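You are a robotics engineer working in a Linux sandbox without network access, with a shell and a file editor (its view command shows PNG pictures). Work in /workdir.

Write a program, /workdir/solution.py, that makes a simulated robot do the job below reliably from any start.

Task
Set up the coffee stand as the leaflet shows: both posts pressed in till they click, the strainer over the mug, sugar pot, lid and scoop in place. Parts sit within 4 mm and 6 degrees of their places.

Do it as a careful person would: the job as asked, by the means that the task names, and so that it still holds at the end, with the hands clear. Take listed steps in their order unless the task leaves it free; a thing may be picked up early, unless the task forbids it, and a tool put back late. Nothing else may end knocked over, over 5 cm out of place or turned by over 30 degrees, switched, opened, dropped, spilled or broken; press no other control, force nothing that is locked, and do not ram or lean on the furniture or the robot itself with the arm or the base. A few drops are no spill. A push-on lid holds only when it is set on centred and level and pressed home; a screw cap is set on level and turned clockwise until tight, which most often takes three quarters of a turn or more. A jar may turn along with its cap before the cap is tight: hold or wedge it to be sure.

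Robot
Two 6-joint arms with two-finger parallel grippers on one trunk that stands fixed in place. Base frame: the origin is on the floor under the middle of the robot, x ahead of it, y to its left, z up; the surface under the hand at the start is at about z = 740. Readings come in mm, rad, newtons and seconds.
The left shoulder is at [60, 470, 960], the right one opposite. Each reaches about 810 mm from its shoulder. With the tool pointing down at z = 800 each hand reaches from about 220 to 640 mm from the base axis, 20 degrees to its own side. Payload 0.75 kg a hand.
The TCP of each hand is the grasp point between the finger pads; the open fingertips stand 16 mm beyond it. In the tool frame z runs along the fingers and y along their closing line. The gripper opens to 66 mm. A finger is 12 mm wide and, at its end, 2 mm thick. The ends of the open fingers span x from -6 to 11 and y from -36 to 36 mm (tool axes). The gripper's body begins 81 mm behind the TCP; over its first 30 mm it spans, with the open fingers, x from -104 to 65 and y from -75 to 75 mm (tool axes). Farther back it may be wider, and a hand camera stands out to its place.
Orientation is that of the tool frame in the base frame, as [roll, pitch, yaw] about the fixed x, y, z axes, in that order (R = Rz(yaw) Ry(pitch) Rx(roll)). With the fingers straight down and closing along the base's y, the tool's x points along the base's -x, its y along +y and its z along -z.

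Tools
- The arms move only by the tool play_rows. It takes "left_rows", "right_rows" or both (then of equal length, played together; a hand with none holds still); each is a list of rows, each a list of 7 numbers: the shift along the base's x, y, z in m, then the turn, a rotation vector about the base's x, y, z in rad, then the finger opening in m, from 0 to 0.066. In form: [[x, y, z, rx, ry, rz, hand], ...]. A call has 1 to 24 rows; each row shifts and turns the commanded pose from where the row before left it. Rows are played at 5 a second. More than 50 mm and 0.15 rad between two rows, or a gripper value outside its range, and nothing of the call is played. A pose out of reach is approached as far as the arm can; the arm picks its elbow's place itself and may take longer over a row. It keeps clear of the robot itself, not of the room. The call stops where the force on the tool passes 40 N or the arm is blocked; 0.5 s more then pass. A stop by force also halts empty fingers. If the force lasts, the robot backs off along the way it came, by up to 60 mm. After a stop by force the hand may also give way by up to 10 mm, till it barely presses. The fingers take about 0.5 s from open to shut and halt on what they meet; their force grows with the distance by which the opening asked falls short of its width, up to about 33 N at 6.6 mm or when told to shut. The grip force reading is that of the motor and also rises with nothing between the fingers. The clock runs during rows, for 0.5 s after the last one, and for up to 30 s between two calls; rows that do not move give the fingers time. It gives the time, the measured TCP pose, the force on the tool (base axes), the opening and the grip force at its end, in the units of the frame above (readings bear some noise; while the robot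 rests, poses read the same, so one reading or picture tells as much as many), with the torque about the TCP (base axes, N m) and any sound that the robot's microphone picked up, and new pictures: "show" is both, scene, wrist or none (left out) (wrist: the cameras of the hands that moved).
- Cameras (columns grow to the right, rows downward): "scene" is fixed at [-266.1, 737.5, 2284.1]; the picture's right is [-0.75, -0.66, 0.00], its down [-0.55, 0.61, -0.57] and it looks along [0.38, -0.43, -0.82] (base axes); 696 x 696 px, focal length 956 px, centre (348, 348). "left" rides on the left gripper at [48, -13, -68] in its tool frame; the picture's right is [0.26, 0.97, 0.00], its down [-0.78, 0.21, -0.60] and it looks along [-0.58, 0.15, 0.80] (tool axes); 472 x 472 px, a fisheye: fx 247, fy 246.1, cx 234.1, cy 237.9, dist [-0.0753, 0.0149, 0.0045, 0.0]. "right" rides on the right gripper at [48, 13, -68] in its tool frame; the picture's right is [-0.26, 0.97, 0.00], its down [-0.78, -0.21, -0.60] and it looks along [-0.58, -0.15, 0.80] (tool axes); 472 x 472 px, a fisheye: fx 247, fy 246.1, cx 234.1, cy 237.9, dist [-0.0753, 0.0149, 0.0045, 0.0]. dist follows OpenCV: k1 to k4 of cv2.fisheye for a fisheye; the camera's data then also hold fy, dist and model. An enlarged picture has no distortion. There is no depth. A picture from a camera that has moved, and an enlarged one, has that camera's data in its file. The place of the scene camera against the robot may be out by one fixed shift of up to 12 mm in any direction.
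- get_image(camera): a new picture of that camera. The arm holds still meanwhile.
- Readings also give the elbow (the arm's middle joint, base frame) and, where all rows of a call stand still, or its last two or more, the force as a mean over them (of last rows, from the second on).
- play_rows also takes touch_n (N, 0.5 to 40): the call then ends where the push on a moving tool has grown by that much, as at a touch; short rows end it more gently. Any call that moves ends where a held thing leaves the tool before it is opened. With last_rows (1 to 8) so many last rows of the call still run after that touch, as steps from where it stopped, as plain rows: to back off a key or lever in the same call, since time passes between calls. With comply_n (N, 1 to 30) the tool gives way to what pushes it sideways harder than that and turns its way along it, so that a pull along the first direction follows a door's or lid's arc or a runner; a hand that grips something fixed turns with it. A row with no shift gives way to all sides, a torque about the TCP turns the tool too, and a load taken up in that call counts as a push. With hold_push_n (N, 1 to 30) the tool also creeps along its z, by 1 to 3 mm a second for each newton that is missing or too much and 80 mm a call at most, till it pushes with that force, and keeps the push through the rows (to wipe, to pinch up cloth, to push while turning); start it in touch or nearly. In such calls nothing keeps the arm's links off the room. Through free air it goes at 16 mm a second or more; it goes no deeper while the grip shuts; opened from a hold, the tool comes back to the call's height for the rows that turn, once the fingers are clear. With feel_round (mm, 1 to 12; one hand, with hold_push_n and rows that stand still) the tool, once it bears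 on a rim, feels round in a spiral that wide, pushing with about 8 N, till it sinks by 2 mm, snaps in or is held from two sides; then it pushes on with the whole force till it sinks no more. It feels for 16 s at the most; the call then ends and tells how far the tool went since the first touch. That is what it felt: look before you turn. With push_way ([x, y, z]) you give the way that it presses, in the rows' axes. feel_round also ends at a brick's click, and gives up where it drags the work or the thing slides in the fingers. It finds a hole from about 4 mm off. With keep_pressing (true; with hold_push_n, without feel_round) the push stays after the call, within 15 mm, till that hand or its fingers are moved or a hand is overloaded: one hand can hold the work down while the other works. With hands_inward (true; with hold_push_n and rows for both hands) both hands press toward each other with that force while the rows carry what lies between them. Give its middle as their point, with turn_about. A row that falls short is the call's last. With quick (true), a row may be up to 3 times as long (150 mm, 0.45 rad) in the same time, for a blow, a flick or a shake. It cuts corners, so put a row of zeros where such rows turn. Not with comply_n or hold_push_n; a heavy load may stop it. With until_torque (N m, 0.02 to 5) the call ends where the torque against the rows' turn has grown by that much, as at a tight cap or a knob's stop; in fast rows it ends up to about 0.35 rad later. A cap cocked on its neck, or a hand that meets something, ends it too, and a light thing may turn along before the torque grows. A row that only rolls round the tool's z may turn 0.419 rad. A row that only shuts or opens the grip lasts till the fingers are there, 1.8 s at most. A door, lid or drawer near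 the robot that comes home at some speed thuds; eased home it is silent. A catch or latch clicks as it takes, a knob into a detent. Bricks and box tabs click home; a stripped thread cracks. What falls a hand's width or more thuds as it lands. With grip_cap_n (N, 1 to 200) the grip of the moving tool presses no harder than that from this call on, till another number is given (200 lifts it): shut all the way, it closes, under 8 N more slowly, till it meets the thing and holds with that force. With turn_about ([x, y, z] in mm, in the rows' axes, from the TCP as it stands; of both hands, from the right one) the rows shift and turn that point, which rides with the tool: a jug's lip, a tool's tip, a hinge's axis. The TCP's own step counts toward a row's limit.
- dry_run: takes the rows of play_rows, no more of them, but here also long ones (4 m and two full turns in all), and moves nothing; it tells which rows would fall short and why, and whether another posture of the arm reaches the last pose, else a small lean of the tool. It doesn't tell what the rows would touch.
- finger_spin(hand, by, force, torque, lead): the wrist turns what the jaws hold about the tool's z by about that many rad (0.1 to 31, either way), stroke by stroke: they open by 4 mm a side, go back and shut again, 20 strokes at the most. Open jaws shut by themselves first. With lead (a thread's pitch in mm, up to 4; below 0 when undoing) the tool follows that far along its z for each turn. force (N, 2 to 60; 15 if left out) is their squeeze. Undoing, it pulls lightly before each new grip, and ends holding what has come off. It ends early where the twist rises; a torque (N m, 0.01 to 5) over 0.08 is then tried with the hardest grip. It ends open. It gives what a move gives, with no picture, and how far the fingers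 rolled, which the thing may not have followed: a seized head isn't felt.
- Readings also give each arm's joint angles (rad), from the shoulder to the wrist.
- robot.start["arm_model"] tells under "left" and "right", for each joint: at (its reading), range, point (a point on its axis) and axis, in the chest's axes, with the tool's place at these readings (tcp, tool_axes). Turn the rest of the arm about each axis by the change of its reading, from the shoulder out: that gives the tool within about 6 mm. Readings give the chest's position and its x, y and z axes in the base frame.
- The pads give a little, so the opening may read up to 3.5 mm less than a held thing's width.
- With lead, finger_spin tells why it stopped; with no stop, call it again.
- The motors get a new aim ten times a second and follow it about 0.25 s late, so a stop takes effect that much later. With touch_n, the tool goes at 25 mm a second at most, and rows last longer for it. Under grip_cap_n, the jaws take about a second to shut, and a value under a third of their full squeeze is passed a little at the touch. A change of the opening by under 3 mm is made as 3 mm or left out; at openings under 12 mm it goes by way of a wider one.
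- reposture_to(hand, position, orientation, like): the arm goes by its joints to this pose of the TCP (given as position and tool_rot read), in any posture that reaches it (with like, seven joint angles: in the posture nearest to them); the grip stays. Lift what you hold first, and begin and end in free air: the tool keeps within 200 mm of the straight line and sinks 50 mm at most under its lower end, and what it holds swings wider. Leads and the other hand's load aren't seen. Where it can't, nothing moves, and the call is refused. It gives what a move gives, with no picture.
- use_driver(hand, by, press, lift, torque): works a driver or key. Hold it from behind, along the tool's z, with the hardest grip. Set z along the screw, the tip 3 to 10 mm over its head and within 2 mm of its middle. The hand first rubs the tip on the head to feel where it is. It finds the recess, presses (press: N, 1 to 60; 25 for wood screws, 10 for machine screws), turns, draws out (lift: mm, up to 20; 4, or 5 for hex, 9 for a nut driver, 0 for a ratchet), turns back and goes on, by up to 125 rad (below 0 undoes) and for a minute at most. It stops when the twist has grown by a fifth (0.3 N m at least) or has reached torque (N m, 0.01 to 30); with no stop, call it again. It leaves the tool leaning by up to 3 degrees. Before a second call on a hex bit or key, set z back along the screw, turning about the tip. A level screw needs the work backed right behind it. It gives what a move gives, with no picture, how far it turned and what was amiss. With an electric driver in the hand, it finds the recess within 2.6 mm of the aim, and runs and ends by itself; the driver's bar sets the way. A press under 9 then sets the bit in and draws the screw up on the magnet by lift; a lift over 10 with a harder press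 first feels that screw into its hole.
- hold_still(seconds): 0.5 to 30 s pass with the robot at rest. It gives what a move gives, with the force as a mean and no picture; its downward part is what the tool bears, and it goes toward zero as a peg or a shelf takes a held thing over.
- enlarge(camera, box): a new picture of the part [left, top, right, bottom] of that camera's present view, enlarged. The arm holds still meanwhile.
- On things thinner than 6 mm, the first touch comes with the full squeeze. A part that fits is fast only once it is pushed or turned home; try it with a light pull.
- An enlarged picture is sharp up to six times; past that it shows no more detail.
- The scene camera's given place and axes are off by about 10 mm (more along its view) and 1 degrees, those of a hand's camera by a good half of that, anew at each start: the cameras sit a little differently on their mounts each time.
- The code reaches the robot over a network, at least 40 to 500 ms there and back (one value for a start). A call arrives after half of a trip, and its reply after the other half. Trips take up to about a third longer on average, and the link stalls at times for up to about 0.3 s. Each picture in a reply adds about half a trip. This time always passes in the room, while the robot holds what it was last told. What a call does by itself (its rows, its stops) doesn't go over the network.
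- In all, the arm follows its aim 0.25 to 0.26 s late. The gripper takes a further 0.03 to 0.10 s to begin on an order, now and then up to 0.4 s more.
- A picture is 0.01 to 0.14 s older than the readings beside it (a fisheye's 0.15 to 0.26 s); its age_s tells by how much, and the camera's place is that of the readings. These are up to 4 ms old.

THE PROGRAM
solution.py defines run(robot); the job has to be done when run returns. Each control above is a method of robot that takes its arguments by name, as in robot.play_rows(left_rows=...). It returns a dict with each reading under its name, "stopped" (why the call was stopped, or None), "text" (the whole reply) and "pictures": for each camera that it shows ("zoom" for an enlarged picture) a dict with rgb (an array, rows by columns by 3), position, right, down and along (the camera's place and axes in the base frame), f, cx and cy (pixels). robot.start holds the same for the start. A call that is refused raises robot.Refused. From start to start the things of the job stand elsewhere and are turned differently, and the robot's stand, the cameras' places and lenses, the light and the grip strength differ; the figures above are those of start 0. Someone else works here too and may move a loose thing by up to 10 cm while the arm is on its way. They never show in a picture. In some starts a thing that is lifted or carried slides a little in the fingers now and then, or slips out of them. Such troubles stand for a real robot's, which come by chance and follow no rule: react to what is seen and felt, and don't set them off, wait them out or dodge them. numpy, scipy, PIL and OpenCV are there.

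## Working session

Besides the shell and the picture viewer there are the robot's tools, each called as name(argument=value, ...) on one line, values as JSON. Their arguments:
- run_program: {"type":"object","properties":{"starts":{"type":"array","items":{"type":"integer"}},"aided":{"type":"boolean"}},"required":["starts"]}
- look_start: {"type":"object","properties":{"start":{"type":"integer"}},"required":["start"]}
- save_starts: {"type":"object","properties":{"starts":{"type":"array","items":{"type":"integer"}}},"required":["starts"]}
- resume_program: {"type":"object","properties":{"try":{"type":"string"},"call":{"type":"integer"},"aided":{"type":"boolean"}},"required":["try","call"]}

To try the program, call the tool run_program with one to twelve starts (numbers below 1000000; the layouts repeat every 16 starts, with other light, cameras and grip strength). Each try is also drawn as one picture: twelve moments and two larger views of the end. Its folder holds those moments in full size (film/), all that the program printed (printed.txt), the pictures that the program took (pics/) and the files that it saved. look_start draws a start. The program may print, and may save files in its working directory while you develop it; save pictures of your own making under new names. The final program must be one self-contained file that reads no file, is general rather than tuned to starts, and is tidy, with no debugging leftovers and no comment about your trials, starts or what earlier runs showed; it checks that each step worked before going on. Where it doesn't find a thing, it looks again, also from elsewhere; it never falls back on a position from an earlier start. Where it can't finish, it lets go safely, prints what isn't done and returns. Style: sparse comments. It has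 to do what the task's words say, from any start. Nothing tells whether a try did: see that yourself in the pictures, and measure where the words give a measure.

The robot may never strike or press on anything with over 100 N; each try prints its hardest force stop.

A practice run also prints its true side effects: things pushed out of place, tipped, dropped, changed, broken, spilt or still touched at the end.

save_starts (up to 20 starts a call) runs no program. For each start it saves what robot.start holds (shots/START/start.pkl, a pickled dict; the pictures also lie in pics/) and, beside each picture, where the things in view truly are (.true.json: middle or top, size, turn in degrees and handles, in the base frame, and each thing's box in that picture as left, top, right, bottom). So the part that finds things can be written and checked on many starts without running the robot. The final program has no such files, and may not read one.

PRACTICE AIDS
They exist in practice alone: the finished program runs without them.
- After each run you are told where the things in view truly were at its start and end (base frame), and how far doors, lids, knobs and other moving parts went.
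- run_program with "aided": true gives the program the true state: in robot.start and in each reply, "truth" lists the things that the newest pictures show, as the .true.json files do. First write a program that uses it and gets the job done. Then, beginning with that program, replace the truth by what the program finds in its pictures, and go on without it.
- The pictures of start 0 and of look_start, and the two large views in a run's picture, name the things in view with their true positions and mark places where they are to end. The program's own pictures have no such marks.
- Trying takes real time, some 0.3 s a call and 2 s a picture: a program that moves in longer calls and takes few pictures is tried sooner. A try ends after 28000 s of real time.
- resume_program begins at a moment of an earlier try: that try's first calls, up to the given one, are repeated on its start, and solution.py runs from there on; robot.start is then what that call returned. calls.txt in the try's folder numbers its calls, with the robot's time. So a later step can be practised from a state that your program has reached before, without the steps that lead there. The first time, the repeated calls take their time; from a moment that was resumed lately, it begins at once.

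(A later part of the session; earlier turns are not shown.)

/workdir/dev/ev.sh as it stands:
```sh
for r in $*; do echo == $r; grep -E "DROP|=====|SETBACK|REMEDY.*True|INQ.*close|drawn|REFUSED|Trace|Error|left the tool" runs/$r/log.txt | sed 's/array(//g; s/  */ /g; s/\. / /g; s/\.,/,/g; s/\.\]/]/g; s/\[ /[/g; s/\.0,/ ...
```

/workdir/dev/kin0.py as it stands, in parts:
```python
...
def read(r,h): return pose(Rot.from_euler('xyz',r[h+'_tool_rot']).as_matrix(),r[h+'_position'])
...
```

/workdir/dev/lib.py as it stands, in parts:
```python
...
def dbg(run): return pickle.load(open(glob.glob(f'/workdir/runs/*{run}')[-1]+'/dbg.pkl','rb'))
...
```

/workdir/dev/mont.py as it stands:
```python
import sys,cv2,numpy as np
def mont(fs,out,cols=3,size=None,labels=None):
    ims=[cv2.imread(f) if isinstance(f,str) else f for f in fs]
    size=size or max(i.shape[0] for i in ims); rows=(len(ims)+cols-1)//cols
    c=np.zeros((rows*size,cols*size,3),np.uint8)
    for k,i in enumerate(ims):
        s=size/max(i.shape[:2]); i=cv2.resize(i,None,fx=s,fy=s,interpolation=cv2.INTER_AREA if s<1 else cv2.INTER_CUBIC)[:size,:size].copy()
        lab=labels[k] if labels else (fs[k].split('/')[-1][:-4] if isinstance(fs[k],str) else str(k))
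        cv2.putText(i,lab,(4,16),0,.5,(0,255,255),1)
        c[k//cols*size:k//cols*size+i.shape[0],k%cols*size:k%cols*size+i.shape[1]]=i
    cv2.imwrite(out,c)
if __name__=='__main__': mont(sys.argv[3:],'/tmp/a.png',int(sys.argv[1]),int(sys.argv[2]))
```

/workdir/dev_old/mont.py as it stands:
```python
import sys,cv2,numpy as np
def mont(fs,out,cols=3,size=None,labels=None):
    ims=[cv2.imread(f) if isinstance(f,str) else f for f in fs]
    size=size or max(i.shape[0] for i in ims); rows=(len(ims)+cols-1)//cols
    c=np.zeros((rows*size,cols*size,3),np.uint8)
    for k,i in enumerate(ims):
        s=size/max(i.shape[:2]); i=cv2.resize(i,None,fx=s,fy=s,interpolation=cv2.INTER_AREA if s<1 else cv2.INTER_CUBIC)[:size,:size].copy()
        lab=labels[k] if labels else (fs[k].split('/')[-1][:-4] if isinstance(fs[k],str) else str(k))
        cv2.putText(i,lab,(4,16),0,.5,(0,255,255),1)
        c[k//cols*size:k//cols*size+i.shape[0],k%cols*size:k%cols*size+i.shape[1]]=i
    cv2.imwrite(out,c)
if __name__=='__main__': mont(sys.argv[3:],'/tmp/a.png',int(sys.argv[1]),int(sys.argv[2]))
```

run_program(starts=[96,97,98,99,100,103,107,111,124,142], aided=true)

```text
start 96: the program ran to its end; ended at 671 s after 385 calls; force stops 0; side effects: none; picture: runs/023_start96/film.png
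truly, at the start (base frame, mm): stand base middle [321.0, 48.0, 752.0], turned -58.0 degrees; coffee scoop middle [595.0, 57.0, 746.0], turned 5.0 degrees; enamel mug middle [508.0, 19.0, 768.0], turned -47.0 degrees; sugar pot middle [690.0, -341.0, 763.0], turned -139.0 degrees; sugar pot lid middle [369.0, -293.0, 753.0], turned -88.0 degrees; ring yoke middle [376.0, 293.0, 754.0], turned -108.0 degrees; flannel strainer middle [518.0, -257.0, 796.0], turned -43.0 degrees; turned post middle [620.0, 359.0, 827.0], turned -100.0 degrees; turned post middle [610.0, 300.0, 827.0], turned -100.0 degrees; yoke rest middle [402.0, 258.0, 746.0], turned -66.0 degrees; strainer beaker middle [534.0, -239.0, 780.0], turned -113.0 degrees; peg block middle [610.0, 300.0, 751.0], turned -100.0 degrees
truly, at the end (base frame, mm): stand base middle [321.0, 49.0, 752.0], turned -58.0 degrees; coffee scoop middle [396.0, -4.0, 800.0], turned -57.0 degrees; enamel mug middle [294.0, 74.0, 786.0], turned -59.0 degrees; sugar pot middle [347.0, -28.0, 781.0], turned -17.0 degrees; sugar pot lid middle [347.0, -29.0, 811.0], turned 172.0 degrees; ring yoke middle [303.0, 79.0, 900.0], turned -58.0 degrees; flannel strainer middle [282.0, 66.0, 883.0], turned -59.0 degrees; turned post middle [333.0, 29.0, 829.0], turned -139.0 degrees; turned post middle [272.0, 128.0, 829.0], turned -149.0 degrees
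123 mug; 208 pot; 258 lid; 365 scoop; 449 post_b; 529 post_a; 584 yoke; 646 strainer;

start 97: the program ran to its end; ended at 542 s after 311 calls; force stops 0; side effects: none; picture: runs/023_start97/film.png
truly, at the start (base frame, mm): stand base middle [398.0, 32.0, 752.0], turned -6.0 degrees; coffee scoop middle [662.0, 350.0, 746.0], turned 35.0 degrees; enamel mug middle [428.0, -101.0, 768.0], turned -122.0 degrees; sugar pot middle [479.0, -387.0, 763.0], turned 140.0 degrees; sugar pot lid middle [624.0, 67.0, 753.0], turned -119.0 degrees; ring yoke middle [315.0, 281.0, 746.0], turned 144.0 degrees; flannel strainer middle [567.0, -243.0, 796.0], turned -23.0 degrees; turned post middle [547.0, 436.0, 827.0], turned -87.0 degrees; turned post middle [550.0, 376.0, 827.0], turned -87.0 degrees; yoke rest middle [465.0, 300.0, 746.0], turned -90.0 degrees; peg block middle [550.0, 376.0, 751.0], turned -87.0 degrees; strainer beaker middle [576.0, -221.0, 780.0], turned -93.0 degrees
truly, at the end (base frame, mm): stand base middle [398.0, 32.0, 752.0], turned -6.0 degrees; coffee scoop middle [487.0, 59.0, 800.0], turned -5.0 degrees; enamel mug middle [362.0, 26.0, 786.0], turned -6.0 degrees; sugar pot middle [476.0, 6.0, 781.0], turned 63.0 degrees; sugar pot lid middle [476.0, 6.0, 811.0], turned -165.0 degrees; ring yoke middle [364.0, 36.0, 900.0], turned -6.0 degrees; flannel strainer middle [361.0, 12.0, 883.0], turned -6.0 degrees; turned post middle [421.0, 29.0, 829.0], turned -136.0 degrees; turned post middle [306.0, 41.0, 829.0], turned 104.0 degrees
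101 mug; 146 pot; 194 lid; 296 scoop; 348 post_b; 402 post_a; 454 yoke; 515 strainer;

start 98: the program ran to its end; ended at 607 s after 338 calls; force stops 0; side effects: none; picture: runs/023_start98/film.png
truly, at the start (base frame, mm): stand base middle [437.0, 61.0, 752.0], turned -129.0 degrees; coffee scoop middle [633.0, 115.0, 746.0], turned 163.0 degrees; enamel mug middle [316.0, -125.0, 768.0], turned -176.0 degrees; sugar pot middle [522.0, -422.0, 763.0], turned -21.0 degrees; sugar pot lid middle [402.0, -279.0, 753.0], turned 9.0 degrees; ring yoke middle [403.0, 276.0, 754.0], turned 163.0 degrees; flannel strainer middle [520.0, -166.0, 796.0], turned -54.0 degrees; turned post middle [627.0, 340.0, 827.0], turned -91.0 degrees; turned post middle [626.0, 280.0, 827.0], turned -91.0 degrees; strainer beaker middle [539.0, -152.0, 780.0], turned -124.0 degrees
truly, at the end (base frame, mm): stand base middle [437.0, 61.0, 752.0], turned -129.0 degrees; coffee scoop middle [411.0, -27.0, 800.0], turned -130.0 degrees; enamel mug middle [452.0, 94.0, 786.0], turned -130.0 degrees; sugar pot middle [371.0, 10.0, 781.0], turned 155.0 degrees; sugar pot lid middle [371.0, 10.0, 811.0], turned -180.0 degrees; ring yoke middle [459.0, 88.0, 900.0], turned -129.0 degrees; flannel strainer middle [440.0, 102.0, 883.0], turned -130.0 degrees; turned post middle [422.0, 43.0, 829.0], turned -120.0 degrees; turned post middle [496.0, 133.0, 829.0], turned -110.0 degrees
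104 mug; 159 pot; 209 lid; 386 scoop; 435 post_a; 480 post_b; 524 yoke; 581 strainer;

start 99: the program ran to its end; ended at 743 s after 416 calls; force stops 0; side effects: none; picture: runs/023_start99/film.png
truly, at the start (base frame, mm): stand base middle [425.0, 26.0, 752.0], turned -152.0 degrees; coffee scoop middle [667.0, 259.0, 746.0], turned 172.0 degrees; enamel mug middle [383.0, -183.0, 768.0], turned -49.0 degrees; sugar pot middle [452.0, -297.0, 763.0], turned 39.0 degrees; sugar pot lid middle [701.0, -218.0, 753.0], turned -15.0 degrees; ring yoke middle [409.0, 256.0, 753.0], turned -69.0 degrees; flannel strainer middle [571.0, -234.0, 796.0], turned -5.0 degrees; turned post middle [586.0, 371.0, 827.0], turned -107.0 degrees; turned post middle [569.0, 314.0, 827.0], turned -107.0 degrees; yoke rest middle [465.0, 300.0, 746.0], turned -90.0 degrees; strainer beaker middle [574.0, -210.0, 780.0], turned -75.0 degrees; peg block middle [569.0, 314.0, 751.0], turned -107.0 degrees
truly, at the end (base frame, mm): stand base middle [425.0, 26.0, 752.0], turned -152.0 degrees; coffee scoop middle [367.0, -45.0, 800.0], turned -151.0 degrees; enamel mug middle [451.0, 52.0, 786.0], turned -152.0 degrees; sugar pot middle [345.0, 4.0, 781.0], turned -154.0 degrees; sugar pot lid middle [345.0, 4.0, 811.0], turned 103.0 degrees; ring yoke middle [455.0, 42.0, 900.0], turned -152.0 degrees; flannel strainer middle [441.0, 62.0, 883.0], turned -151.0 degrees; turned post middle [404.0, 15.0, 829.0], turned -164.0 degrees; turned post middle [507.0, 70.0, 829.0], turned 152.0 degrees
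107 mug; 153 pot; 344 lid; 478 scoop; 510 post_b; 558 post_a; 605 yoke; 716 strainer;

start 100: the program ran to its end; ended at 1322 s after 704 calls; force stops 0; side effects: none; picture: runs/023_start100/film.png
truly, at the start (base frame, mm): stand base middle [506.0, 64.0, 752.0], turned -175.0 degrees; coffee scoop middle [431.0, -111.0, 746.0], turned 26.0 degrees; enamel mug middle [645.0, -149.0, 768.0], turned -49.0 degrees; sugar pot middle [587.0, -466.0, 763.0], turned 61.0 degrees; sugar pot lid middle [324.0, -172.0, 753.0], turned 45.0 degrees; ring yoke middle [300.0, 238.0, 746.0], turned 107.0 degrees; flannel strainer middle [520.0, -195.0, 796.0], turned -1.0 degrees; turned post middle [588.0, 322.0, 827.0], turned -77.0 degrees; turned post middle [602.0, 263.0, 827.0], turned -77.0 degrees; yoke rest middle [465.0, 300.0, 746.0], turned -90.0 degrees; strainer beaker middle [521.0, -171.0, 780.0], turned -71.0 degrees; peg block middle [602.0, 263.0, 751.0], turned -77.0 degrees
truly, at the end (base frame, mm): stand base middle [506.0, 63.0, 752.0], turned -175.0 degrees; coffee scoop middle [424.0, 20.0, 800.0], turned -174.0 degrees; enamel mug middle [540.0, 77.0, 786.0], turned -176.0 degrees; sugar pot middle [425.0, 74.0, 781.0], turned -150.0 degrees; sugar pot lid middle [425.0, 75.0, 811.0], turned 137.0 degrees; ring yoke middle [542.0, 66.0, 900.0], turned 5.0 degrees; flannel strainer middle [539.0, 93.0, 883.0], turned -175.0 degrees; turned post middle [599.0, 71.0, 829.0], turned -24.0 degrees; turned post middle [483.0, 61.0, 829.0], turned 48.0 degrees
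157 mug; 213 pot; 277 lid; 382 scoop; 474 post_a; 1088 post_b; 1144 yoke; 1300 strainer;

start 103: the program ran to its end; ended at 682 s after 344 calls; force stops 0; side effects: none; picture: runs/023_start103/film.png
truly, at the start (base frame, mm): stand base middle [456.0, 89.0, 752.0], turned 157.0 degrees; coffee scoop middle [643.0, 197.0, 746.0], turned -11.0 degrees; enamel mug middle [375.0, -303.0, 768.0], turned -106.0 degrees; sugar pot middle [314.0, -108.0, 763.0], turned 57.0 degrees; sugar pot lid middle [607.0, -84.0, 753.0], turned -94.0 degrees; ring yoke middle [412.0, 288.0, 754.0], turned 64.0 degrees; flannel strainer middle [664.0, -197.0, 796.0], turned -20.0 degrees; turned post middle [596.0, 423.0, 827.0], turned -89.0 degrees; turned post middle [597.0, 363.0, 827.0], turned -89.0 degrees; strainer beaker middle [672.0, -174.0, 780.0], turned -90.0 degrees
truly, at the end (base frame, mm): stand base middle [456.0, 90.0, 752.0], turned 157.0 degrees; coffee scoop middle [364.0, 91.0, 800.0], turned 157.0 degrees; enamel mug middle [493.0, 86.0, 786.0], turned 157.0 degrees; sugar pot middle [391.0, 139.0, 781.0], turned -25.0 degrees; sugar pot lid middle [391.0, 139.0, 811.0], turned -48.0 degrees; ring yoke middle [488.0, 76.0, 900.0], turned 157.0 degrees; flannel strainer middle [498.0, 98.0, 883.0], turned 157.0 degrees; turned post middle [542.0, 53.0, 829.0], turned -85.0 degrees; turned post middle [435.0, 99.0, 829.0], turned -114.0 degrees
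118 mug; 175 pot; 232 lid; 358 scoop; 414 post_b; 467 post_a; 522 yoke; 660 strainer;

start 107: the program ran to its end; ended at 685 s after 374 calls; force stops 0; side effects: none; picture: runs/023_start107/film.png
truly, at the start (base frame, mm): stand base middle [473.0, 197.0, 752.0], turned 175.0 degrees; coffee scoop middle [502.0, -41.0, 746.0], turned -144.0 degrees; enamel mug middle [326.0, 7.0, 768.0], turned 13.0 degrees; sugar pot middle [613.0, -190.0, 763.0], turned -88.0 degrees; sugar pot lid middle [651.0, -355.0, 753.0], turned -42.0 degrees; ring yoke middle [369.0, 406.0, 746.0], turned 61.0 degrees; flannel strainer middle [530.0, -160.0, 796.0], turned 0.0 degrees; turned post middle [571.0, 435.0, 827.0], turned -69.0 degrees; turned post middle [593.0, 379.0, 827.0], turned -69.0 degrees; yoke rest middle [465.0, 350.0, 746.0], turned -90.0 degrees; strainer beaker middle [530.0, -136.0, 780.0], turned -70.0 degrees
truly, at the end (base frame, mm): stand base middle [473.0, 197.0, 752.0], turned 175.0 degrees; coffee scoop middle [385.0, 168.0, 800.0], turned 176.0 degrees; enamel mug middle [508.0, 203.0, 786.0], turned 175.0 degrees; sugar pot middle [394.0, 222.0, 781.0], turned -24.0 degrees; sugar pot lid middle [395.0, 222.0, 811.0], turned -93.0 degrees; ring yoke middle [508.0, 193.0, 900.0], turned 175.0 degrees; flannel strainer middle [511.0, 218.0, 883.0], turned 175.0 degrees; turned post middle [565.0, 189.0, 829.0], turned -74.0 degrees; turned post middle [450.0, 199.0, 829.0], turned -74.0 degrees; yoke rest middle [465.0, 350.0, 746.0], turned -90.0 degrees
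108 mug; 213 pot; 312 lid; 366 scoop; 419 post_b; 467 post_a; 524 yoke; 663 strainer;

start 111: the program ran to its end; ended at 1361 s after 576 calls; force stops 0; side effects: none; picture: runs/023_start111/film.png
truly, at the start (base frame, mm): stand base middle [410.0, 34.0, 752.0], turned -167.0 degrees; coffee scoop middle [395.0, 166.0, 746.0], turned -99.0 degrees; enamel mug middle [325.0, -414.0, 768.0], turned 159.0 degrees; sugar pot middle [338.0, -256.0, 763.0], turned 142.0 degrees; sugar pot lid middle [420.0, -252.0, 753.0], turned -179.0 degrees; ring yoke middle [610.0, 65.0, 746.0], turned 103.0 degrees; flannel strainer middle [597.0, -245.0, 796.0], turned -49.0 degrees; turned post middle [639.0, 356.0, 827.0], turned -85.0 degrees; turned post middle [644.0, 296.0, 827.0], turned -85.0 degrees; strainer beaker middle [615.0, -229.0, 780.0], turned -119.0 degrees
truly, at the end (base frame, mm): stand base middle [410.0, 34.0, 752.0], turned -167.0 degrees; coffee scoop middle [336.0, -21.0, 800.0], turned -167.0 degrees; enamel mug middle [325.0, -414.0, 768.0], turned 159.0 degrees; sugar pot middle [328.0, 31.0, 781.0], turned -60.0 degrees; sugar pot lid middle [328.0, 32.0, 811.0], turned -13.0 degrees; ring yoke middle [444.0, 41.0, 900.0], turned -167.0 degrees; flannel strainer middle [439.0, 63.0, 883.0], turned -167.0 degrees; turned post middle [500.0, 55.0, 829.0], turned -126.0 degrees; turned post middle [388.0, 28.0, 829.0], turned -116.0 degrees
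255 mug the mug is nowhere to be seen; 320 pot; 373 lid; 488 scoop; 534 post_a; 579 post_b; 644 yoke; 819 strainer; 1043 mug the mug is nowhere to be seen; 1314 mug the mug is nowhere to be seen; Not done: the mug (the mug is nowhere to be seen)

start 124: the program ran to its end; ended at 814 s after 399 calls; force stops 0; side effects: none; picture: runs/023_start124/film.png
truly, at the start (base frame, mm): stand base middle [447.0, -73.0, 752.0], turned 151.0 degrees; coffee scoop middle [688.0, 222.0, 746.0], turned -146.0 degrees; enamel mug middle [467.0, -308.0, 768.0], turned 137.0 degrees; sugar pot middle [558.0, -481.0, 763.0], turned -17.0 degrees; sugar pot lid middle [351.0, -360.0, 753.0], turned -46.0 degrees; ring yoke middle [319.0, 152.0, 746.0], turned 11.0 degrees; flannel strainer middle [591.0, -279.0, 796.0], turned 5.0 degrees; turned post middle [583.0, 276.0, 827.0], turned -97.0 degrees; turned post middle [576.0, 217.0, 827.0], turned -97.0 degrees; yoke rest middle [465.0, 200.0, 746.0], turned -90.0 degrees; strainer beaker middle [589.0, -256.0, 780.0], turned -65.0 degrees; peg block middle [576.0, 217.0, 751.0], turned -97.0 degrees
truly, at the end (base frame, mm): stand base middle [447.0, -73.0, 752.0], turned 151.0 degrees; coffee scoop middle [355.0, -64.0, 800.0], turned 151.0 degrees; enamel mug middle [482.0, -81.0, 786.0], turned 152.0 degrees; sugar pot middle [385.0, -19.0, 781.0], turned 7.0 degrees; sugar pot lid middle [385.0, -18.0, 811.0], turned -141.0 degrees; ring yoke middle [478.0, -89.0, 900.0], turned 151.0 degrees; flannel strainer middle [489.0, -66.0, 883.0], turned 153.0 degrees; turned post middle [427.0, -62.0, 829.0], turned -150.0 degrees; turned post middle [529.0, -117.0, 829.0], turned -69.0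 degrees
162 mug; 213 pot; 271 lid; 465 scoop; 530 post_b; 639 post_a; 714 yoke; 787 strainer;

start 142: the program ran to its end; ended at 681 s after 352 calls; force stops 0; side effects: none; picture: runs/023_start142/film.png
truly, at the start (base frame, mm): stand base middle [449.0, 149.0, 752.0], turned -12.0 degrees; coffee scoop middle [664.0, 436.0, 746.0], turned 171.0 degrees; enamel mug middle [631.0, 136.0, 768.0], turned -16.0 degrees; sugar pot middle [327.0, -13.0, 763.0], turned 117.0 degrees; sugar pot lid middle [424.0, -164.0, 753.0], turned -61.0 degrees; ring yoke middle [306.0, 388.0, 746.0], turned -136.0 degrees; flannel strainer middle [528.0, -33.0, 796.0], turned -56.0 degrees; turned post middle [609.0, 421.0, 827.0], turned -76.0 degrees; turned post middle [623.0, 362.0, 827.0], turned -76.0 degrees; strainer beaker middle [548.0, -20.0, 780.0], turned -126.0 degrees; yoke rest middle [465.0, 400.0, 746.0], turned -90.0 degrees; peg block middle [623.0, 362.0, 751.0], turned -76.0 degrees
truly, at the end (base frame, mm): stand base middle [449.0, 150.0, 752.0], turned -12.0 degrees; coffee scoop middle [540.0, 167.0, 800.0], turned -12.0 degrees; enamel mug middle [413.0, 147.0, 786.0], turned -12.0 degrees; sugar pot middle [524.0, 115.0, 781.0], turned 145.0 degrees; sugar pot lid middle [524.0, 115.0, 811.0], turned -3.0 degrees; ring yoke middle [414.0, 158.0, 900.0], turned -12.0 degrees; flannel strainer middle [408.0, 134.0, 883.0], turned -12.0 degrees; turned post middle [471.0, 145.0, 829.0], turned -122.0 degrees; turned post middle [358.0, 169.0, 829.0], turned -111.0 degrees; yoke rest middle [465.0, 400.0, 746.0], turned -90.0 degrees
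116 mug; 163 pot; 259 lid; 376 scoop; 435 post_b; 489 post_a; 558 yoke; 653 strainer;
```

```bash
cd /workdir && python3 dev/final.py 023; grep -E "find |SETBACK|INQ" runs/023_start111/log.txt | cut -c1-200 | head -30; W=170 sh dev/ev.sh 023_start100 023_start99; cat dev/lib.py
```

```text
023_start100 OK  mug 1.0 pot 0.3 lid 1.1 scoop 0.5 post 0.4 post 0.1 yoke 1.1 strai 3.0[-0.5 -3.0]
023_start103 OK  mug 1.0 pot 2.0 lid 2.0 scoop 1.0 post 0.8 post 0.2 yoke 0.4 strai 0.6[-0.5 0.2]
023_start107 OK  mug 1.2 pot 0.9 lid 0.2 scoop 0.6 post 0.7 post 0.1 yoke 1.0 strai 1.1[-1.0 -0.2]
023_start111 BAD mug 481.1z-18@-34!! pot 2.5 lid 1.5 scoop 1.1 post 0.6 post 0.9 yoke 0.9 strai 2.3[0.2 2.3]
023_start124 OK  mug 0.3 pot 0.9 lid 0.9 scoop 0.8 post 0.2 post 1.3 yoke 1.0 strai 2.6[0.8 -2.5]@+2
023_start142 OK  mug 0.6 pot 0.9 lid 0.9 scoop 0.7 post 0.5 post 0.3 yoke 1.1 strai 1.8[-1.8 -0.2]
023_start96 OK  mug 0.5 pot 1.2 lid 1.3 scoop 0.6 post 0.5 post 0.3 yoke 0.6 strai 0.3[0.3 -0.1]
023_start97 OK  mug 0.3 pot 0.4 lid 0.4 scoop 0.7 post 0.6 post 0.9 yoke 0.9 strai 0.4[0.3 0.2]
023_start98 OK  mug 0.9 pot 1.7 lid 1.7 scoop 0.9 post 0.5 post 0.5 yoke 0.2 strai 1.7[1.7 0.5]
023_start99 OK  mug 0.8 pot 1.0 lid 1.0 scoop 0.7 post 0.7 post 0.4 yoke 1.0 strai 3.6[3.6 -0.3]
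  38.5 #26   find base True [1.9s]
  38.5 #26   find block True [0.9s]
  38.5 #26   find yoke True [0.7s]
  38.5 #26   find strainer False [1.1s]
  38.5 #26   find pot False [0.6s]
  38.5 #26   find lid True [1.0s]
  38.5 #26   find mug False [2.6s]
  38.5 #26   find rest True [0.8s]
  38.5 #26   find scoop True [0.9s]
  56.4 #28   INQ0 mug wide p28 0.43[0.43][ 688. -266.  794.]t105 0.42[0.42][ 679. -272.  797.]t107 true [([325.0, -414.0, 768.0], 0)] [2s]
  56.4 #29   INQ1 mug close p29 0.07[-0.0][ 970. -561.  768.]t0 -0.05[-0.12][ 970. -561.  768.]t0 true [([325.0, -414.0, 768.0], 0)] [7s]
  75.8 #33   INQ2 mug wide p33 0.51[0.5][553.  60. 768.]t0 0.46[0.46][553.  54. 768.]t0 true [([325.0, -414.0, 768.0], 0)] [2s]
  75.8 #34   INQ3 mug close p34 0.14[0.14, 0.0][643. 129. 768.]t0 0.11[0.08, 0.0][643. 129. 768.]t0 true [([325.0, -414.0, 768.0], 0)] [14s]
  95.1 #36   INQ4 mug wide p36 0.25[0.27][459. 138. 763.]t89 0.20[0.2][450. 114. 787.]t89 true [([325.0, -414.0, 768.0], 0)] [3s]
  95.1 #37   INQ5 mug close p37 0.04[0.29, -0.17, 0.0][448. 102. 813.]t89 0.02[0.24, -0.17, 0.0][452. 115. 798.]t74 true [([325.0, -414.0, 768.0], 0)] [9s]
 115.4 #41   INQ6 mug wide p41 -0.71[-0.71][448. 102. 813.]t89 -1.31[-1.38][445.  53. 786.]t0 true [([325.0, -414.0, 768.0], 0)] [0s]
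 118.8 #43   INQ7 mug wide p43 -0.78[-0.78][448. 102. 813.]t89 -1.36[-1.43][447.  35. 786.]t0 true [([325.0, -414.0, 768.0], 0)] [0s]
 127.5 #47   INQ8 mug wide p47 0.17[0.15][553.  46. 768.]t0 0.11[0.08][557.  44. 768.]t0 true [([325.0, -414.0, 768.0], 0)] [2s]
 127.5 #48   INQ9 mug close p48 -0.04[0.0, 0.0, -0.01][535.   2. 768.]t180 -0.12[-0.2, -0.0, 0.04][519.  -6. 767.]t176 true [([325.0, -414.0, 768.0], 0)] [15s]
 151.9 #52   INQ10 mug wide p52 -1.34[-1.36][553.  46. 768.]t0 -1.56[-1.63][447.  35. 786.]t0 true [([325.0, -414.0, 768.0], 0)] [0s]
 160.0 #56   INQ11 mug wide p56 0.16[0.16][530.  47. 809.]t89 0.06[-0.01][561.  10. 768.]t0 true [([325.0, -414.0, 768.0], 0)] [2s]
 160.0 #57   INQ12 mug close p57 0.05[0.04, 0.12, 0.0][654. 123. 763.]t89 0.02[0.07, -0.01, 0.0][646. 114. 763.]t89 true [([325.0, -414.0, 768.0], 0)] [13s]
 183.7 #61   INQ13 mug wide p61 -0.79[-0.79][654. 123. 763.]t89 true [([325.0, -414.0, 768.0], 0)] [0s]
 191.8 #65   INQ14 mug wide p65 0.00[0.0][654. 123. 763.]t89 true [([325.0, -414.0, 768.0], 0)] [0s]
 199.1 #69   INQ15 mug wide p69 -0.76[-0.76][654. 123. 763.]t89 true [([325.0, -414.0, 768.0], 0)] [0s]
 205.9 #73   INQ16 mug wide p73 0.10[0.1][ 420. -190.  787.]t89 0.06[0.06][ 386. -290.  768.]t180 true [([325.0, -414.0, 768.0], 0)] [1s]
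 205.9 #74   INQ17 mug close p74 0.08[-0.04, 0.0, 0.08][687.  29. 768.]t0 0.03[-0.02, 0.0, 0.11][687.  29. 768.]t180 true [([325.0, -414.0, 768.0], 0)] [17s]
 230.7 #78   INQ18 mug wide p78 0.07[0.0][687.  29. 768.]t0 true [([325.0, -414.0, 768.0], 0)] [0s]
 230.7 #79   INQ19 mug close p79 0.05[0.0, -0.05, 0.0][687.  29. 768.]t0 0.05[0.0, -0.05, 0.0][687.  29. 768.]t0 true [([325.0, -414.0, 768.0], 0)] [1s]
 237.7 #83   INQ20 mug wide p83 0.07[0.0][687.  29. 768.]t0 true [([325.0, -414.0, 768.0], 0)] [0s]
== 023_start100
 157.1 #80 ===== mug
 212.9 #111 ===== pot
 276.6 #150 ===== lid
 381.8 #204 ===== scoop
 474.2 #259 ===== post_a
 644.6 #361 SETBACK the post_b does not go in
 789.9 #446 SETBACK the post_b does not go in
 888.2 #501 SETBACK the post_b gone
 899.8 #506 INQ1 post_b close p506 0.07[0][599 270 827]t0 0.07[0][585 328 827]t0 true [([599, 72, 829], 0), ([470, 100, 773], 90)] [0s]
 910.6 #511 INQ3 post_b close p511 0.26[0.52, 0][468 105 772]t89 0.26[0.52, 0][468 105 771]t89 true [([599, 72, 829], 0), ([470, 100, 773], 90)] [5s]
 921.2 #514 INQ5 post_b close p514 0.35[0.54, 0.51, 0][468 105 773]t89 0.35[0.53, 0.51, 0][467 104 773]t89 true [([599, 72, 829], 0), ([470, 100, 773], 90)] [8s]
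1087.7 #583 ===== post_b
1143.8 #616 ===== yoke
1300.2 #696 ===== strainer
== 023_start99
 106.8 #56 ===== mug
 152.9 #85 ===== pot
 152.9 #85 REMEDY open_route lid True [0.5s]
 265.1 #140 drawn [17 -30.2 -0.9] 3.4 [-11.2 -3.8 0.4]
 291.5 #157 REMEDY rake lid True [16.9s]
 291.5 #157 REMEDY open_route lid True [19.7s]
 343.6 #191 ===== lid
 478.5 #261 ===== scoop
 510.4 #279 ===== post_b
 557.9 #308 ===== post_a
 605.1 #339 ===== yoke
 715.9 #406 ===== strainer
import sys,json,glob,pickle,time,os
for f in sorted(glob.glob('/workdir/src/[a-z]_*.py')): exec(compile(open(f).read(),f,'exec'))
sys.path.insert(0,'/workdir/dev')
from mont import mont
np.set_printoptions(suppress=True,linewidth=200,precision=2)
NAMES={'stand base':'base','coffee scoop':'scoop','enamel mug':'mug','sugar pot':'pot','sugar pot lid':'lid','ring yoke':'yoke','flannel strainer':'strainer','turned post':'post','strainer beaker':'beaker','yoke rest':'rest','peg block':'block'}
def note(*a): pass
def truths(s):
    th={}
    for f in glob.glob(f'/workdir/shots/{s%16}/pics/*.true.json'):
        for t in json.load(open(f))['things']: th[(t['name'],round(t['centre'][1]))]=t
    return list(th.values())
def compare(w,tr):
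    o=[]
    for t in w.things:
        n=t.name.split('_')[0]
        if t.T is None: o.append(f'{t.name}:MISSING'); continue
        c=[x for x in tr if NAMES.get(x['name'])==n]
        if not c: continue
        m=apply(t.pose,{'mug':(0,-10,28),'strainer':(0,-24,-24)}.get(n,t.kind.mid)); x=min(c,key=lambda x:norm(m-x['centre'])); e=m-x['centre']
        yaw=yaw_of(t.pose) if n!='scoop' else math.atan2(t.pose[1,0],t.pose[0,0])
        f=2 if n=='scoop' else t.kind.fold; ey=wrap((yaw-x['yaw']*DEG)*f)/f/DEG if f else 0
        o.append(f'{t.name[:6]} {norm(e[:2]):.1f}'+(f'z{e[2]:.0f}' if abs(e[2])>1.5 else '')+(f'@{ey:.0f}' if abs(ey)>1.5 else '')+('!!' if norm(e)>5 or abs(ey)>6 else ''))
    return ' '.join(o)
def draw(w,v,k=2,things=None):
    v.locate(); im=cv2.resize(v.raw[:,:,::-1],None,fx=k,fy=k,interpolation=cv2.INTER_CUBIC); op=round(v.opening,1)
    items=[(t.kind.shape,v.tool@t.T if t.holder else t.T,w.scenery(v,t)) for t in (things or w.known()) if not t.holder or t.holder is v.arm]+[(fingers(op,0,30),v.tool,[(fingers(op,30),v.tool)]+w.scenery(v)[1:])]
    for parts,T,oth in items:
        o=Outline(v,parts,T,oth)
        if len(o)<2: continue
        o.search(4); m,t=o.match(T,2)
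        for u,mm,tt,ww in zip(o.uv,m,t,o.weight):
            cv2.circle(im,tuple(int(a) for a in (u*k-.5)*16),18,(0,255,0) if abs(mm)<1.5 and tt/ww>.25 else ((0,0,255) if ww>.9 else (0,200,255)),-1,cv2.LINE_AA,4)
    return im
def mkarms(s=0):
    class R: start=pickle.load(open(f'/workdir/shots/{s%16}/start.pkl','rb'))
    return [Arm(R,h) for h in ('left','right')]
def mkview(arms,rec):
    side,tag,q,op,f,c,raw=rec; a=arms[side=='right']; a.q,a.opening=q,op; v=View(dict(f=f,cx=c[0],cy=c[1],rgb=raw),a); v.tag=tag; return v
def truth_world(s):
    arms=mkarms(s); w=World(arms); tr={}
    for t in truths(s): tr.setdefault(NAMES.get(t['name']),[]).append(t)
    def P(t,z=740): return flat_pose(*t['centre'][:2],z,t['yaw']*DEG)
    def at(th,T,mid,c): w.put(th,shifted(T,(np.array(c)-apply(T,mid))*[1,1,0]))
    for n in ('base','pot','lid','rest'):
        if n in tr: w.put(getattr(w,n),P(tr[n][0]))
    t=tr['mug'][0]; at(w.mug,P(t),(0,-10,28),t['centre'])
    t=tr['strainer'][0]; at(w.strainer,P(t,820),(0,-24,-24),t['centre']); w.put(w.beaker,flat_pose(*w.strainer.T[:2,3],740))
    t=tr['yoke'][0]; w.put(w.yoke,P(t,t['centre'][2]-6))
    t=tr['scoop'][0]; at(w.scoop,P(t,0)@SCOOP.rests[0],SCOOP.mid,t['centre'])
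    a,b=sorted(tr['post'],key=lambda t:t['centre'][1]); w.put(w.post_a,P(a,748)); w.put(w.post_b,P(b,748))
    d=np.subtract(b['centre'],a['centre']); w.put(w.block,flat_pose(*a['centre'][:2],740,math.atan2(d[1],d[0])))
    w.put(w.leaflet,flat_pose(875,60,740))
    return w
def survey_file(s): return pickle.load(open(f'/workdir/runs/00{8+(s>7)}_start{s}/views.pkl','rb'))
def seen_world(s):
    w=World(mkarms(s)); T=survey_file(s)[1]
    for t in w.things: w.put(t,T[t.name])
    if w.scoop.T[2,1]<0: w.scoop.T=w.scoop.T@pose(rot_z(PI))
    w.post_a.depth=w.post_b.depth=14; w.strainer.depth=60
    return w
def topview(w,k=.55,extra=()):
    im=np.full((int(640*k),int(1150*k),3),235,np.uint8); f=lambda P:np.c_[(600-P[:,1])*k,(830-P[:,0])*k].astype(int)
    for a in w.arms:
        for r in (590,690): cv2.circle(im,tuple(f(a.shoulder[None])[0].tolist()),int(r*k),(200,200,200),1)
    col=dict(base=(60,100,170),leaflet=(150,150,150),block=(90,190,210),beaker=(120,120,120),rest=(90,190,210),mug=(170,60,20),pot=(0,0,200),lid=(0,0,120),scoop=(0,150,0),post_a=(0,0,0),post_b=(0,0,0),yoke=(30,70,140),strainer=(160,0,160))
    for t in w.known():
        P=t.cloud
        if t.name=='base': P=P[(P[:,2]<760)|(np.abs(t.kind.cloud[:,1]+56)<1)]; P=P[P[:,2]>745]
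        for u in f(P): cv2.circle(im,tuple(u.tolist()),0,col[t.name])
    for P in extra:
        for u in f(P): cv2.circle(im,tuple(u.tolist()),1,(255,0,0))
    return im
def dbg(run): return pickle.load(open(glob.glob(f'/workdir/runs/*{run}')[-1]+'/dbg.pkl','rb'))
def aims(run):
    S=dbg(run); arms=dict(zip(('left','right'),mkarms())); C={}; out=[]; last={}; bias={}
    for i,(n,k,r,p) in enumerate(S['replies']):
        if n=='reposture_to': C[k['hand']]=pose(Rotation.from_euler('xyz',k['orientation']).as_matrix(),k['position']); arms[k['hand']].note(r); last[k['hand']]=(arms[k['hand']].inverse(C[k['hand']]),arms[k['hand']].q)
        if n!='play_rows': continue
        for side,a in arms.items():
            if side+'_rows' in k and C.get(side) is not None:
                for row in k[side+'_rows']: C[side]=nudged(C[side],np.r_[np.array(row[:3])*1000,row[3:6]])
                a.note(r)
                if r['stopped']: C[side]=a.read
                elif 'hold_push_n' in k: C[side]=None; continue
                nxt=S['replies'][i+1] if i+1<len(S['replies']) else [0]; cam=nxt[0]=='enlarge' and nxt[1]['camera']==side
                if cam: bias[side]=between(a.read,camera_of(nxt[3]['zoom'])@inv(CAMERAS[side]))
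                a.q=a.inverse(nudged(a.read,bias.get(side,np.zeros(6))))
                aim=a.inverse(C[side]); out.append(dict(i=i+1,side=side,aim=aim,q=a.q,aim0=last[side][0],q0=last[side][1],rows=len(k[side+'_rows']),stopped=r['stopped'],cam=cam,force=a.force,t=r['clock'],arm=a)); last[side]=(aim,a.q)
    return out
def snap(run,call,name=None,k=0):
    run=glob.glob(f'/workdir/runs/*{run}')[-1]; S=_cache.setdefault(run,None) or _cache.__setitem__(run,pickle.load(open(run+'/dbg.pkl','rb'))) or _cache[run]
    s=[s for s in S['snaps'] if s[0]==call and name in (None,s[1])][k]; call,name,side,q,op,f,c,st,fit,r=s
    arms=mkarms(); w=World(arms); w.P=st['P'].astype(float)
    for a,x in zip(arms,st['arms']): a.offsets,a.camera,a.white,a.q,a.opening,a.grip=x
    for t in w.things:
        t.T,t.rest,h,sup,t.seat,t.depth=st['things'][t.name]; t.holder=h and arms[h=='right']; t.support=sup and getattr(w,sup)
        if h: t.holder.held=t
    a=arms[side=='right']; keep=a.q,a.opening; a.q,a.opening=q,op
    v=View(dict(f=f,cx=c[0],cy=c[1],rgb=cv2.imread(sorted(glob.glob(f'{run}/pics/*_zoom.png'),key=lambda f:int(f.split('/')[-1].split('_')[0]))[sum(x[0]=='enlarge' for x in S['replies'][:call])-1])[:,:,::-1].copy()),a); a.q,a.opening=keep
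    t=getattr(w,name); t.fitT=fit
    return w,v,t
_cache={}

def show(items,cols=3,size=600,fit=True):
    ims=[];labs=[]
    for it in items:
        w,v,t=snap(*it)
        if fit: t.T=inv(v.tool)@t.fitT if t.holder else t.fitT
        ims.append(draw(w,v,2,[t])); labs.append(' '.join(map(str,it)))
    mont(ims,'/tmp/a.png',cols,size,labs)
def loose(w,v,t,T=None,shape=None,sig=(4,4,4,.1,.1,.1),n=6):
    v.locate(); T=t.fitT if T is None else T; S=np.diag(np.square(sig)); oth=w.scenery(v,t); rng=np.random.default_rng(0)
    return max((refine(v,shape or t.kind.shape,shifted(T,rng.normal(size=3)*1.5*(k>0)),T,S,oth,(20,12,7,4)) for k in range(n)),key=lambda f:f.quality)
def restore(st):
    arms=mkarms(); w=World(arms); w.P=st['P'].astype(float)
    for a,x in zip(arms,st['arms']): a.offsets,a.camera,a.white,a.q,a.opening,a.grip=x
    for t in w.things:
        t.T,t.rest,h,sup,t.seat,t.depth=st['things'][t.name]; t.holder=h and arms[h=='right']; t.support=sup and getattr(w,sup)
        if h: t.holder.held=t
    return w
def load(run):
    run=glob.glob(f'/workdir/runs/*{run}')[-1]
    if run not in _cache: _cache[run]=pickle.load(open(run+'/dbg.pkl','rb'))
    return run,_cache[run]
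def oldview(w,run,call,side,q,op,f,c):
    run,S=load(run); a=w.arms[side=='right']; keep=a.q,a.opening; a.q,a.opening=q,op
    v=View(dict(f=f,cx=c[0],cy=c[1],rgb=cv2.imread(sorted(glob.glob(f'{run}/pics/*_zoom.png'),key=lambda f:int(f.split('/')[-1].split('_')[0]))[sum(x[0]=='enlarge' for x in S['replies'][:call])-1])[:,:,::-1].copy()),a); a.q,a.opening=keep
    return v
def inq(run,k):
    r=load(run)[1]['inq'][k]; w=restore(r['state']); t=getattr(w,r['name']); t.last=r['last'] is not None and Spot(r['last']) or None; t.astray=True
    q=Inquiry(w,t,[Spot(inv(getattr(w,n).T)@T,getattr(w,n),d) for T,n,d in r['spots']]); q.guess=r['guess']
    q.truth=[x for x in r['truth'] if NAMES.get(x['name'])==t.name.split('_')[0]]
    return q,[oldview(w,run,*v) for v in r['views']],r['close']
def showguess(q,views,T):
    q.world.put(q.thing,T); ims=[draw(q.world,v,2,[q.thing]) for v in views]; q.thing.T=None; return ims
```

```bash
cd /workdir && export OMP_NUM_THREADS=1 OPENBLAS_NUM_THREADS=1; grep -E "#26 " runs/023_start111/log.txt | cut -c1-190 | head -50; python3 - <<'E'
exec(open('dev/lib.py').read())
fs=sorted(glob.glob('runs/023_start111/pics/*_zoom.png'),key=lambda f:int(f.split('/')[-1].split('_')[0]))[:12]
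mont([cv2.imread(f) for f in fs],'/tmp/a.png',4,400,[f.split('/')[-1] for f in fs])
S=dbg('023_start111'); st=S['snaps'][0][7]; print([a[2] for a in st['arms']])
E
```

```text
  38.5 #26    see base p12 True q0.99 c129 d[ 0.   0.1 -0.1][-0.  0. -0.] err[ 7.   1.4 -0. ] true[410.0, 34.0, 752.0] yaw-167/-164 tilt0/0
  38.5 #26    see base p12 True q0.99 c129 d[ 0.   0.1 -0.1][-0.  0. -0.] err[ 7.   1.4 -0. ] true[410.0, 34.0, 752.0] yaw-167/-164 tilt0/0
  38.5 #26    see base p9 None q0.00 c0 d[0. 0. 0.][ 0. -0. -0.] err[7.  1.4 0. ] true[410.0, 34.0, 752.0] yaw-167/-164 tilt0/0
  38.5 #26    see base p14 True q0.98 c121 d[-0.2  9.9  0. ][ 0.2 -0.3 -0. ] err[ 1.9  3.3 -0. ] true[410.0, 34.0, 752.0] yaw-167/-166 tilt0/0
  38.5 #26    see base p23 True q0.99 c100 d[ -3.7 -10.   -1.2][-1.   0.9 -0.9] err[1.6 2.8 0. ] true[410.0, 34.0, 752.0] yaw-167/-166 tilt0/0
  38.5 #26    see base p25 True q0.94 c92 d[-0.2  0.3 -0.8][ 0.1  0.2 -0. ] err[ 1.6  3.  -0. ] true[410.0, 34.0, 752.0] yaw-167/-166 tilt0/0
  38.5 #26   find base True [1.9s]
  38.5 #26    see block p6 True q0.81 c86 d[ 0.1 -0.  -0.2][0.1 0.1 0.1] 
  38.5 #26    see block p6 True q0.81 c86 d[ 0.1 -0.  -0.2][0.1 0.1 0.1] 
  38.5 #26    see block p9 True q0.73 c99 d[ 1.5 -0.7 -0.1][0.  0.1 0. ] err[0.6 3.7 0.2] true[644.0, 296.0, 751.0] yaw-85/95 tilt0/0
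  38.5 #26    see block p12 True q0.67 c78 d[ 0.8 -0.8 -0.2][ 0.1 -0.1 -0. ] err[ 0.7  3.1 -0. ] true[644.0, 296.0, 751.0] yaw-85/95 tilt0/0
  38.5 #26    see block p14 True q1.00 c12 d[ 0.1 -0.   0.2][ 0. -0.  0.] 
  38.5 #26    see block p20 None q0.00 c0 d[-0.   0.  -0.1][-0.  0.  0.] 
  38.5 #26    see block p23 None q0.00 c0 d[0. 0. 0.][0. 0. 0.] 
  38.5 #26    see block p25 None q0.00 c0 d[0. 0. 0.][0. 0. 0.] 
  38.5 #26   find block True [0.9s]
  38.5 #26   seated post_a [0.11, 0.82, 0.85]
  38.5 #26   seated post_b [0.11, 0.82]
  38.5 #26    see yoke p12 True q0.93 c104 d[ 0.2 -0.1 -0.3][-0.1 -0.2 -0.1] err[ 3.3  2.5 -3.7] true[610.0, 65.0, 746.0] yaw103/103 tilt0/1
  38.5 #26    see yoke p12 True q0.93 c104 d[ 0.2 -0.1 -0.3][-0.1 -0.2 -0.1] err[ 3.3  2.5 -3.7] true[610.0, 65.0, 746.0] yaw103/103 tilt0/1
  38.5 #26    see yoke p6 None q0.00 c0 d[0. 0. 0.][0. 0. 0.] err[ 3.3  2.5 -3.7] true[610.0, 65.0, 746.0] yaw103/103 tilt0/1
  38.5 #26    see yoke p9 True q0.97 c53 d[-1.3  0.1  2.9][ 0.1 -0.2  0.1] err[ 2.5  2.4 -0.7] true[610.0, 65.0, 746.0] yaw103/103 tilt0/0
  38.5 #26    see yoke p14 True q0.99 c100 d[-0.1  0.5  0. ][ 0.   0.3 -0. ] err[ 2.6  2.6 -0.5] true[610.0, 65.0, 746.0] yaw103/103 tilt0/1
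  38.5 #26    see yoke p17 None q0.00 c0 d[0. 0. 0.][0. 0. 0.] err[ 2.6  2.6 -0.5] true[610.0, 65.0, 746.0] yaw103/103 tilt0/1
  38.5 #26    see yoke p20 None q0.00 c0 d[0. 0. 0.][0. 0. 0.] err[ 2.6  2.6 -0.5] true[610.0, 65.0, 746.0] yaw103/103 tilt0/1
  38.5 #26    see yoke p23 True q0.96 c59 d[-0.3  0.7 -1.1][0.  0.1 0.1] err[ 2.8  3.5 -0.7] true[610.0, 65.0, 746.0] yaw103/103 tilt0/1
  38.5 #26    see yoke p25 True q0.99 c97 d[ 0.2 -0.2 -0.2][0.  0.2 0. ] err[ 3.   3.6 -0.8] true[610.0, 65.0, 746.0] yaw103/103 tilt0/1
  38.5 #26   find yoke True [0.7s]
  38.5 #26   find strainer False [1.1s]
  38.5 #26   find pot False [0.6s]
  38.5 #26    see lid p23 True q0.91 c46 d[-0.2  0.6  2.4][-0.  -0.1  0. ] err[ 4.2  1.8 -0. ] true[420.0, -252.0, 753.0] yaw-179/0 tilt0/0
  38.5 #26    see lid p23 True q0.91 c46 d[-0.2  0.6  2.4][-0.  -0.1  0. ] err[ 4.2  1.8 -0. ] true[420.0, -252.0, 753.0] yaw-179/0 tilt0/0
  38.5 #26    see lid p17 True q0.89 c38 d[ 0.2 -0.2 -0.1][-0. -0. -0.] err[ 4.2  1.6 -0. ] true[420.0, -252.0, 753.0] yaw-179/0 tilt0/0
  38.5 #26    see lid p20 True q0.89 c41 d[-0.4  0.   0.2][-0.  0. -0.] err[4.  1.9 0.1] true[420.0, -252.0, 753.0] yaw-179/-0 tilt0/0
  38.5 #26    see lid p25 True q0.90 c42 d[ 0.1  0.4 -0.2][ 0. -0. -0.] err[ 3.8  2.1 -0.1] true[420.0, -252.0, 753.0] yaw-179/-0 tilt0/0
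  38.5 #26   find lid True [1.0s]
  38.5 #26   find mug False [2.6s]
  38.5 #26    see rest p9 True q0.97 c66 d[-0.1  0.6  1.6][ 0.1 -0.   0. ] err[ 2.   2.5 -0. ] true[465.0, 250.0, 746.0] yaw-90/90 tilt0/0
  38.5 #26    see rest p9 True q0.97 c66 d[-0.1  0.6  1.6][ 0.1 -0.   0. ] err[ 2.   2.5 -0. ] true[465.0, 250.0, 746.0] yaw-90/90 tilt0/0
  38.5 #26    see rest p6 True q0.95 c16 d[ 0.  -0.1  0.1][ 0.  -0.  -0.2] err[2.  2.5 0. ] true[465.0, 250.0, 746.0] yaw-90/90 tilt0/0
  38.5 #26    see rest p12 True q0.92 c55 d[0.4 0.6 0.2][0.  0.1 0.2] err[2.6 2.8 0.1] true[465.0, 250.0, 746.0] yaw-90/90 tilt0/0
  38.5 #26    see rest p14 True q0.94 c41 d[ 0.2 -0.   0.2][ 0.  0. -0.] err[2.8 2.7 0.1] true[465.0, 250.0, 746.0] yaw-90/90 tilt0/0
  38.5 #26    see rest p23 True q0.59 c18 d[-0.   0.  -0.1][-0.  0. -0.] 
  38.5 #26    see rest p25 None q0.60 c8 d[-0. -0. -0.][-0. -0.  0.] 
  38.5 #26   find rest True [0.8s]
  38.5 #26    see scoop p6 True q0.99 c30 d[-0.1  0.2  0.2][ 0. -0.  0.] err[ 3.2  1.7 -0. ] true[395.0, 166.0, 746.0] yaw-99/-99 tilt90/90
  38.5 #26    see scoop p6 True q0.99 c30 d[-0.1  0.2  0.2][ 0. -0.  0.] err[ 3.2  1.7 -0. ] true[395.0, 166.0, 746.0] yaw-99/-99 tilt90/90
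  38.5 #26    see scoop p9 True q0.91 c22 d[ 0.1 -0.3  0. ][ 0.  -0.  -0.1] err[3.3 1.6 0.1] true[395.0, 166.0, 746.0] yaw-99/-99 tilt90/90
  38.5 #26    see scoop p12 True q0.98 c41 d[-0.1  0.5  0.1][-0.   0.   0.1] err[3.2 1.9 0. ] true[395.0, 166.0, 746.0] yaw-99/-99 tilt90/90
  38.5 #26    see scoop p14 True q0.99 c43 d[0.1 0.2 0. ][0. 0. 0.] err[3.3 2.  0.1] true[395.0, 166.0, 746.0] yaw-99/-99 tilt90/90
[array([0.81, 0.88, 0.91]), array([1., 1., 1.])]
```

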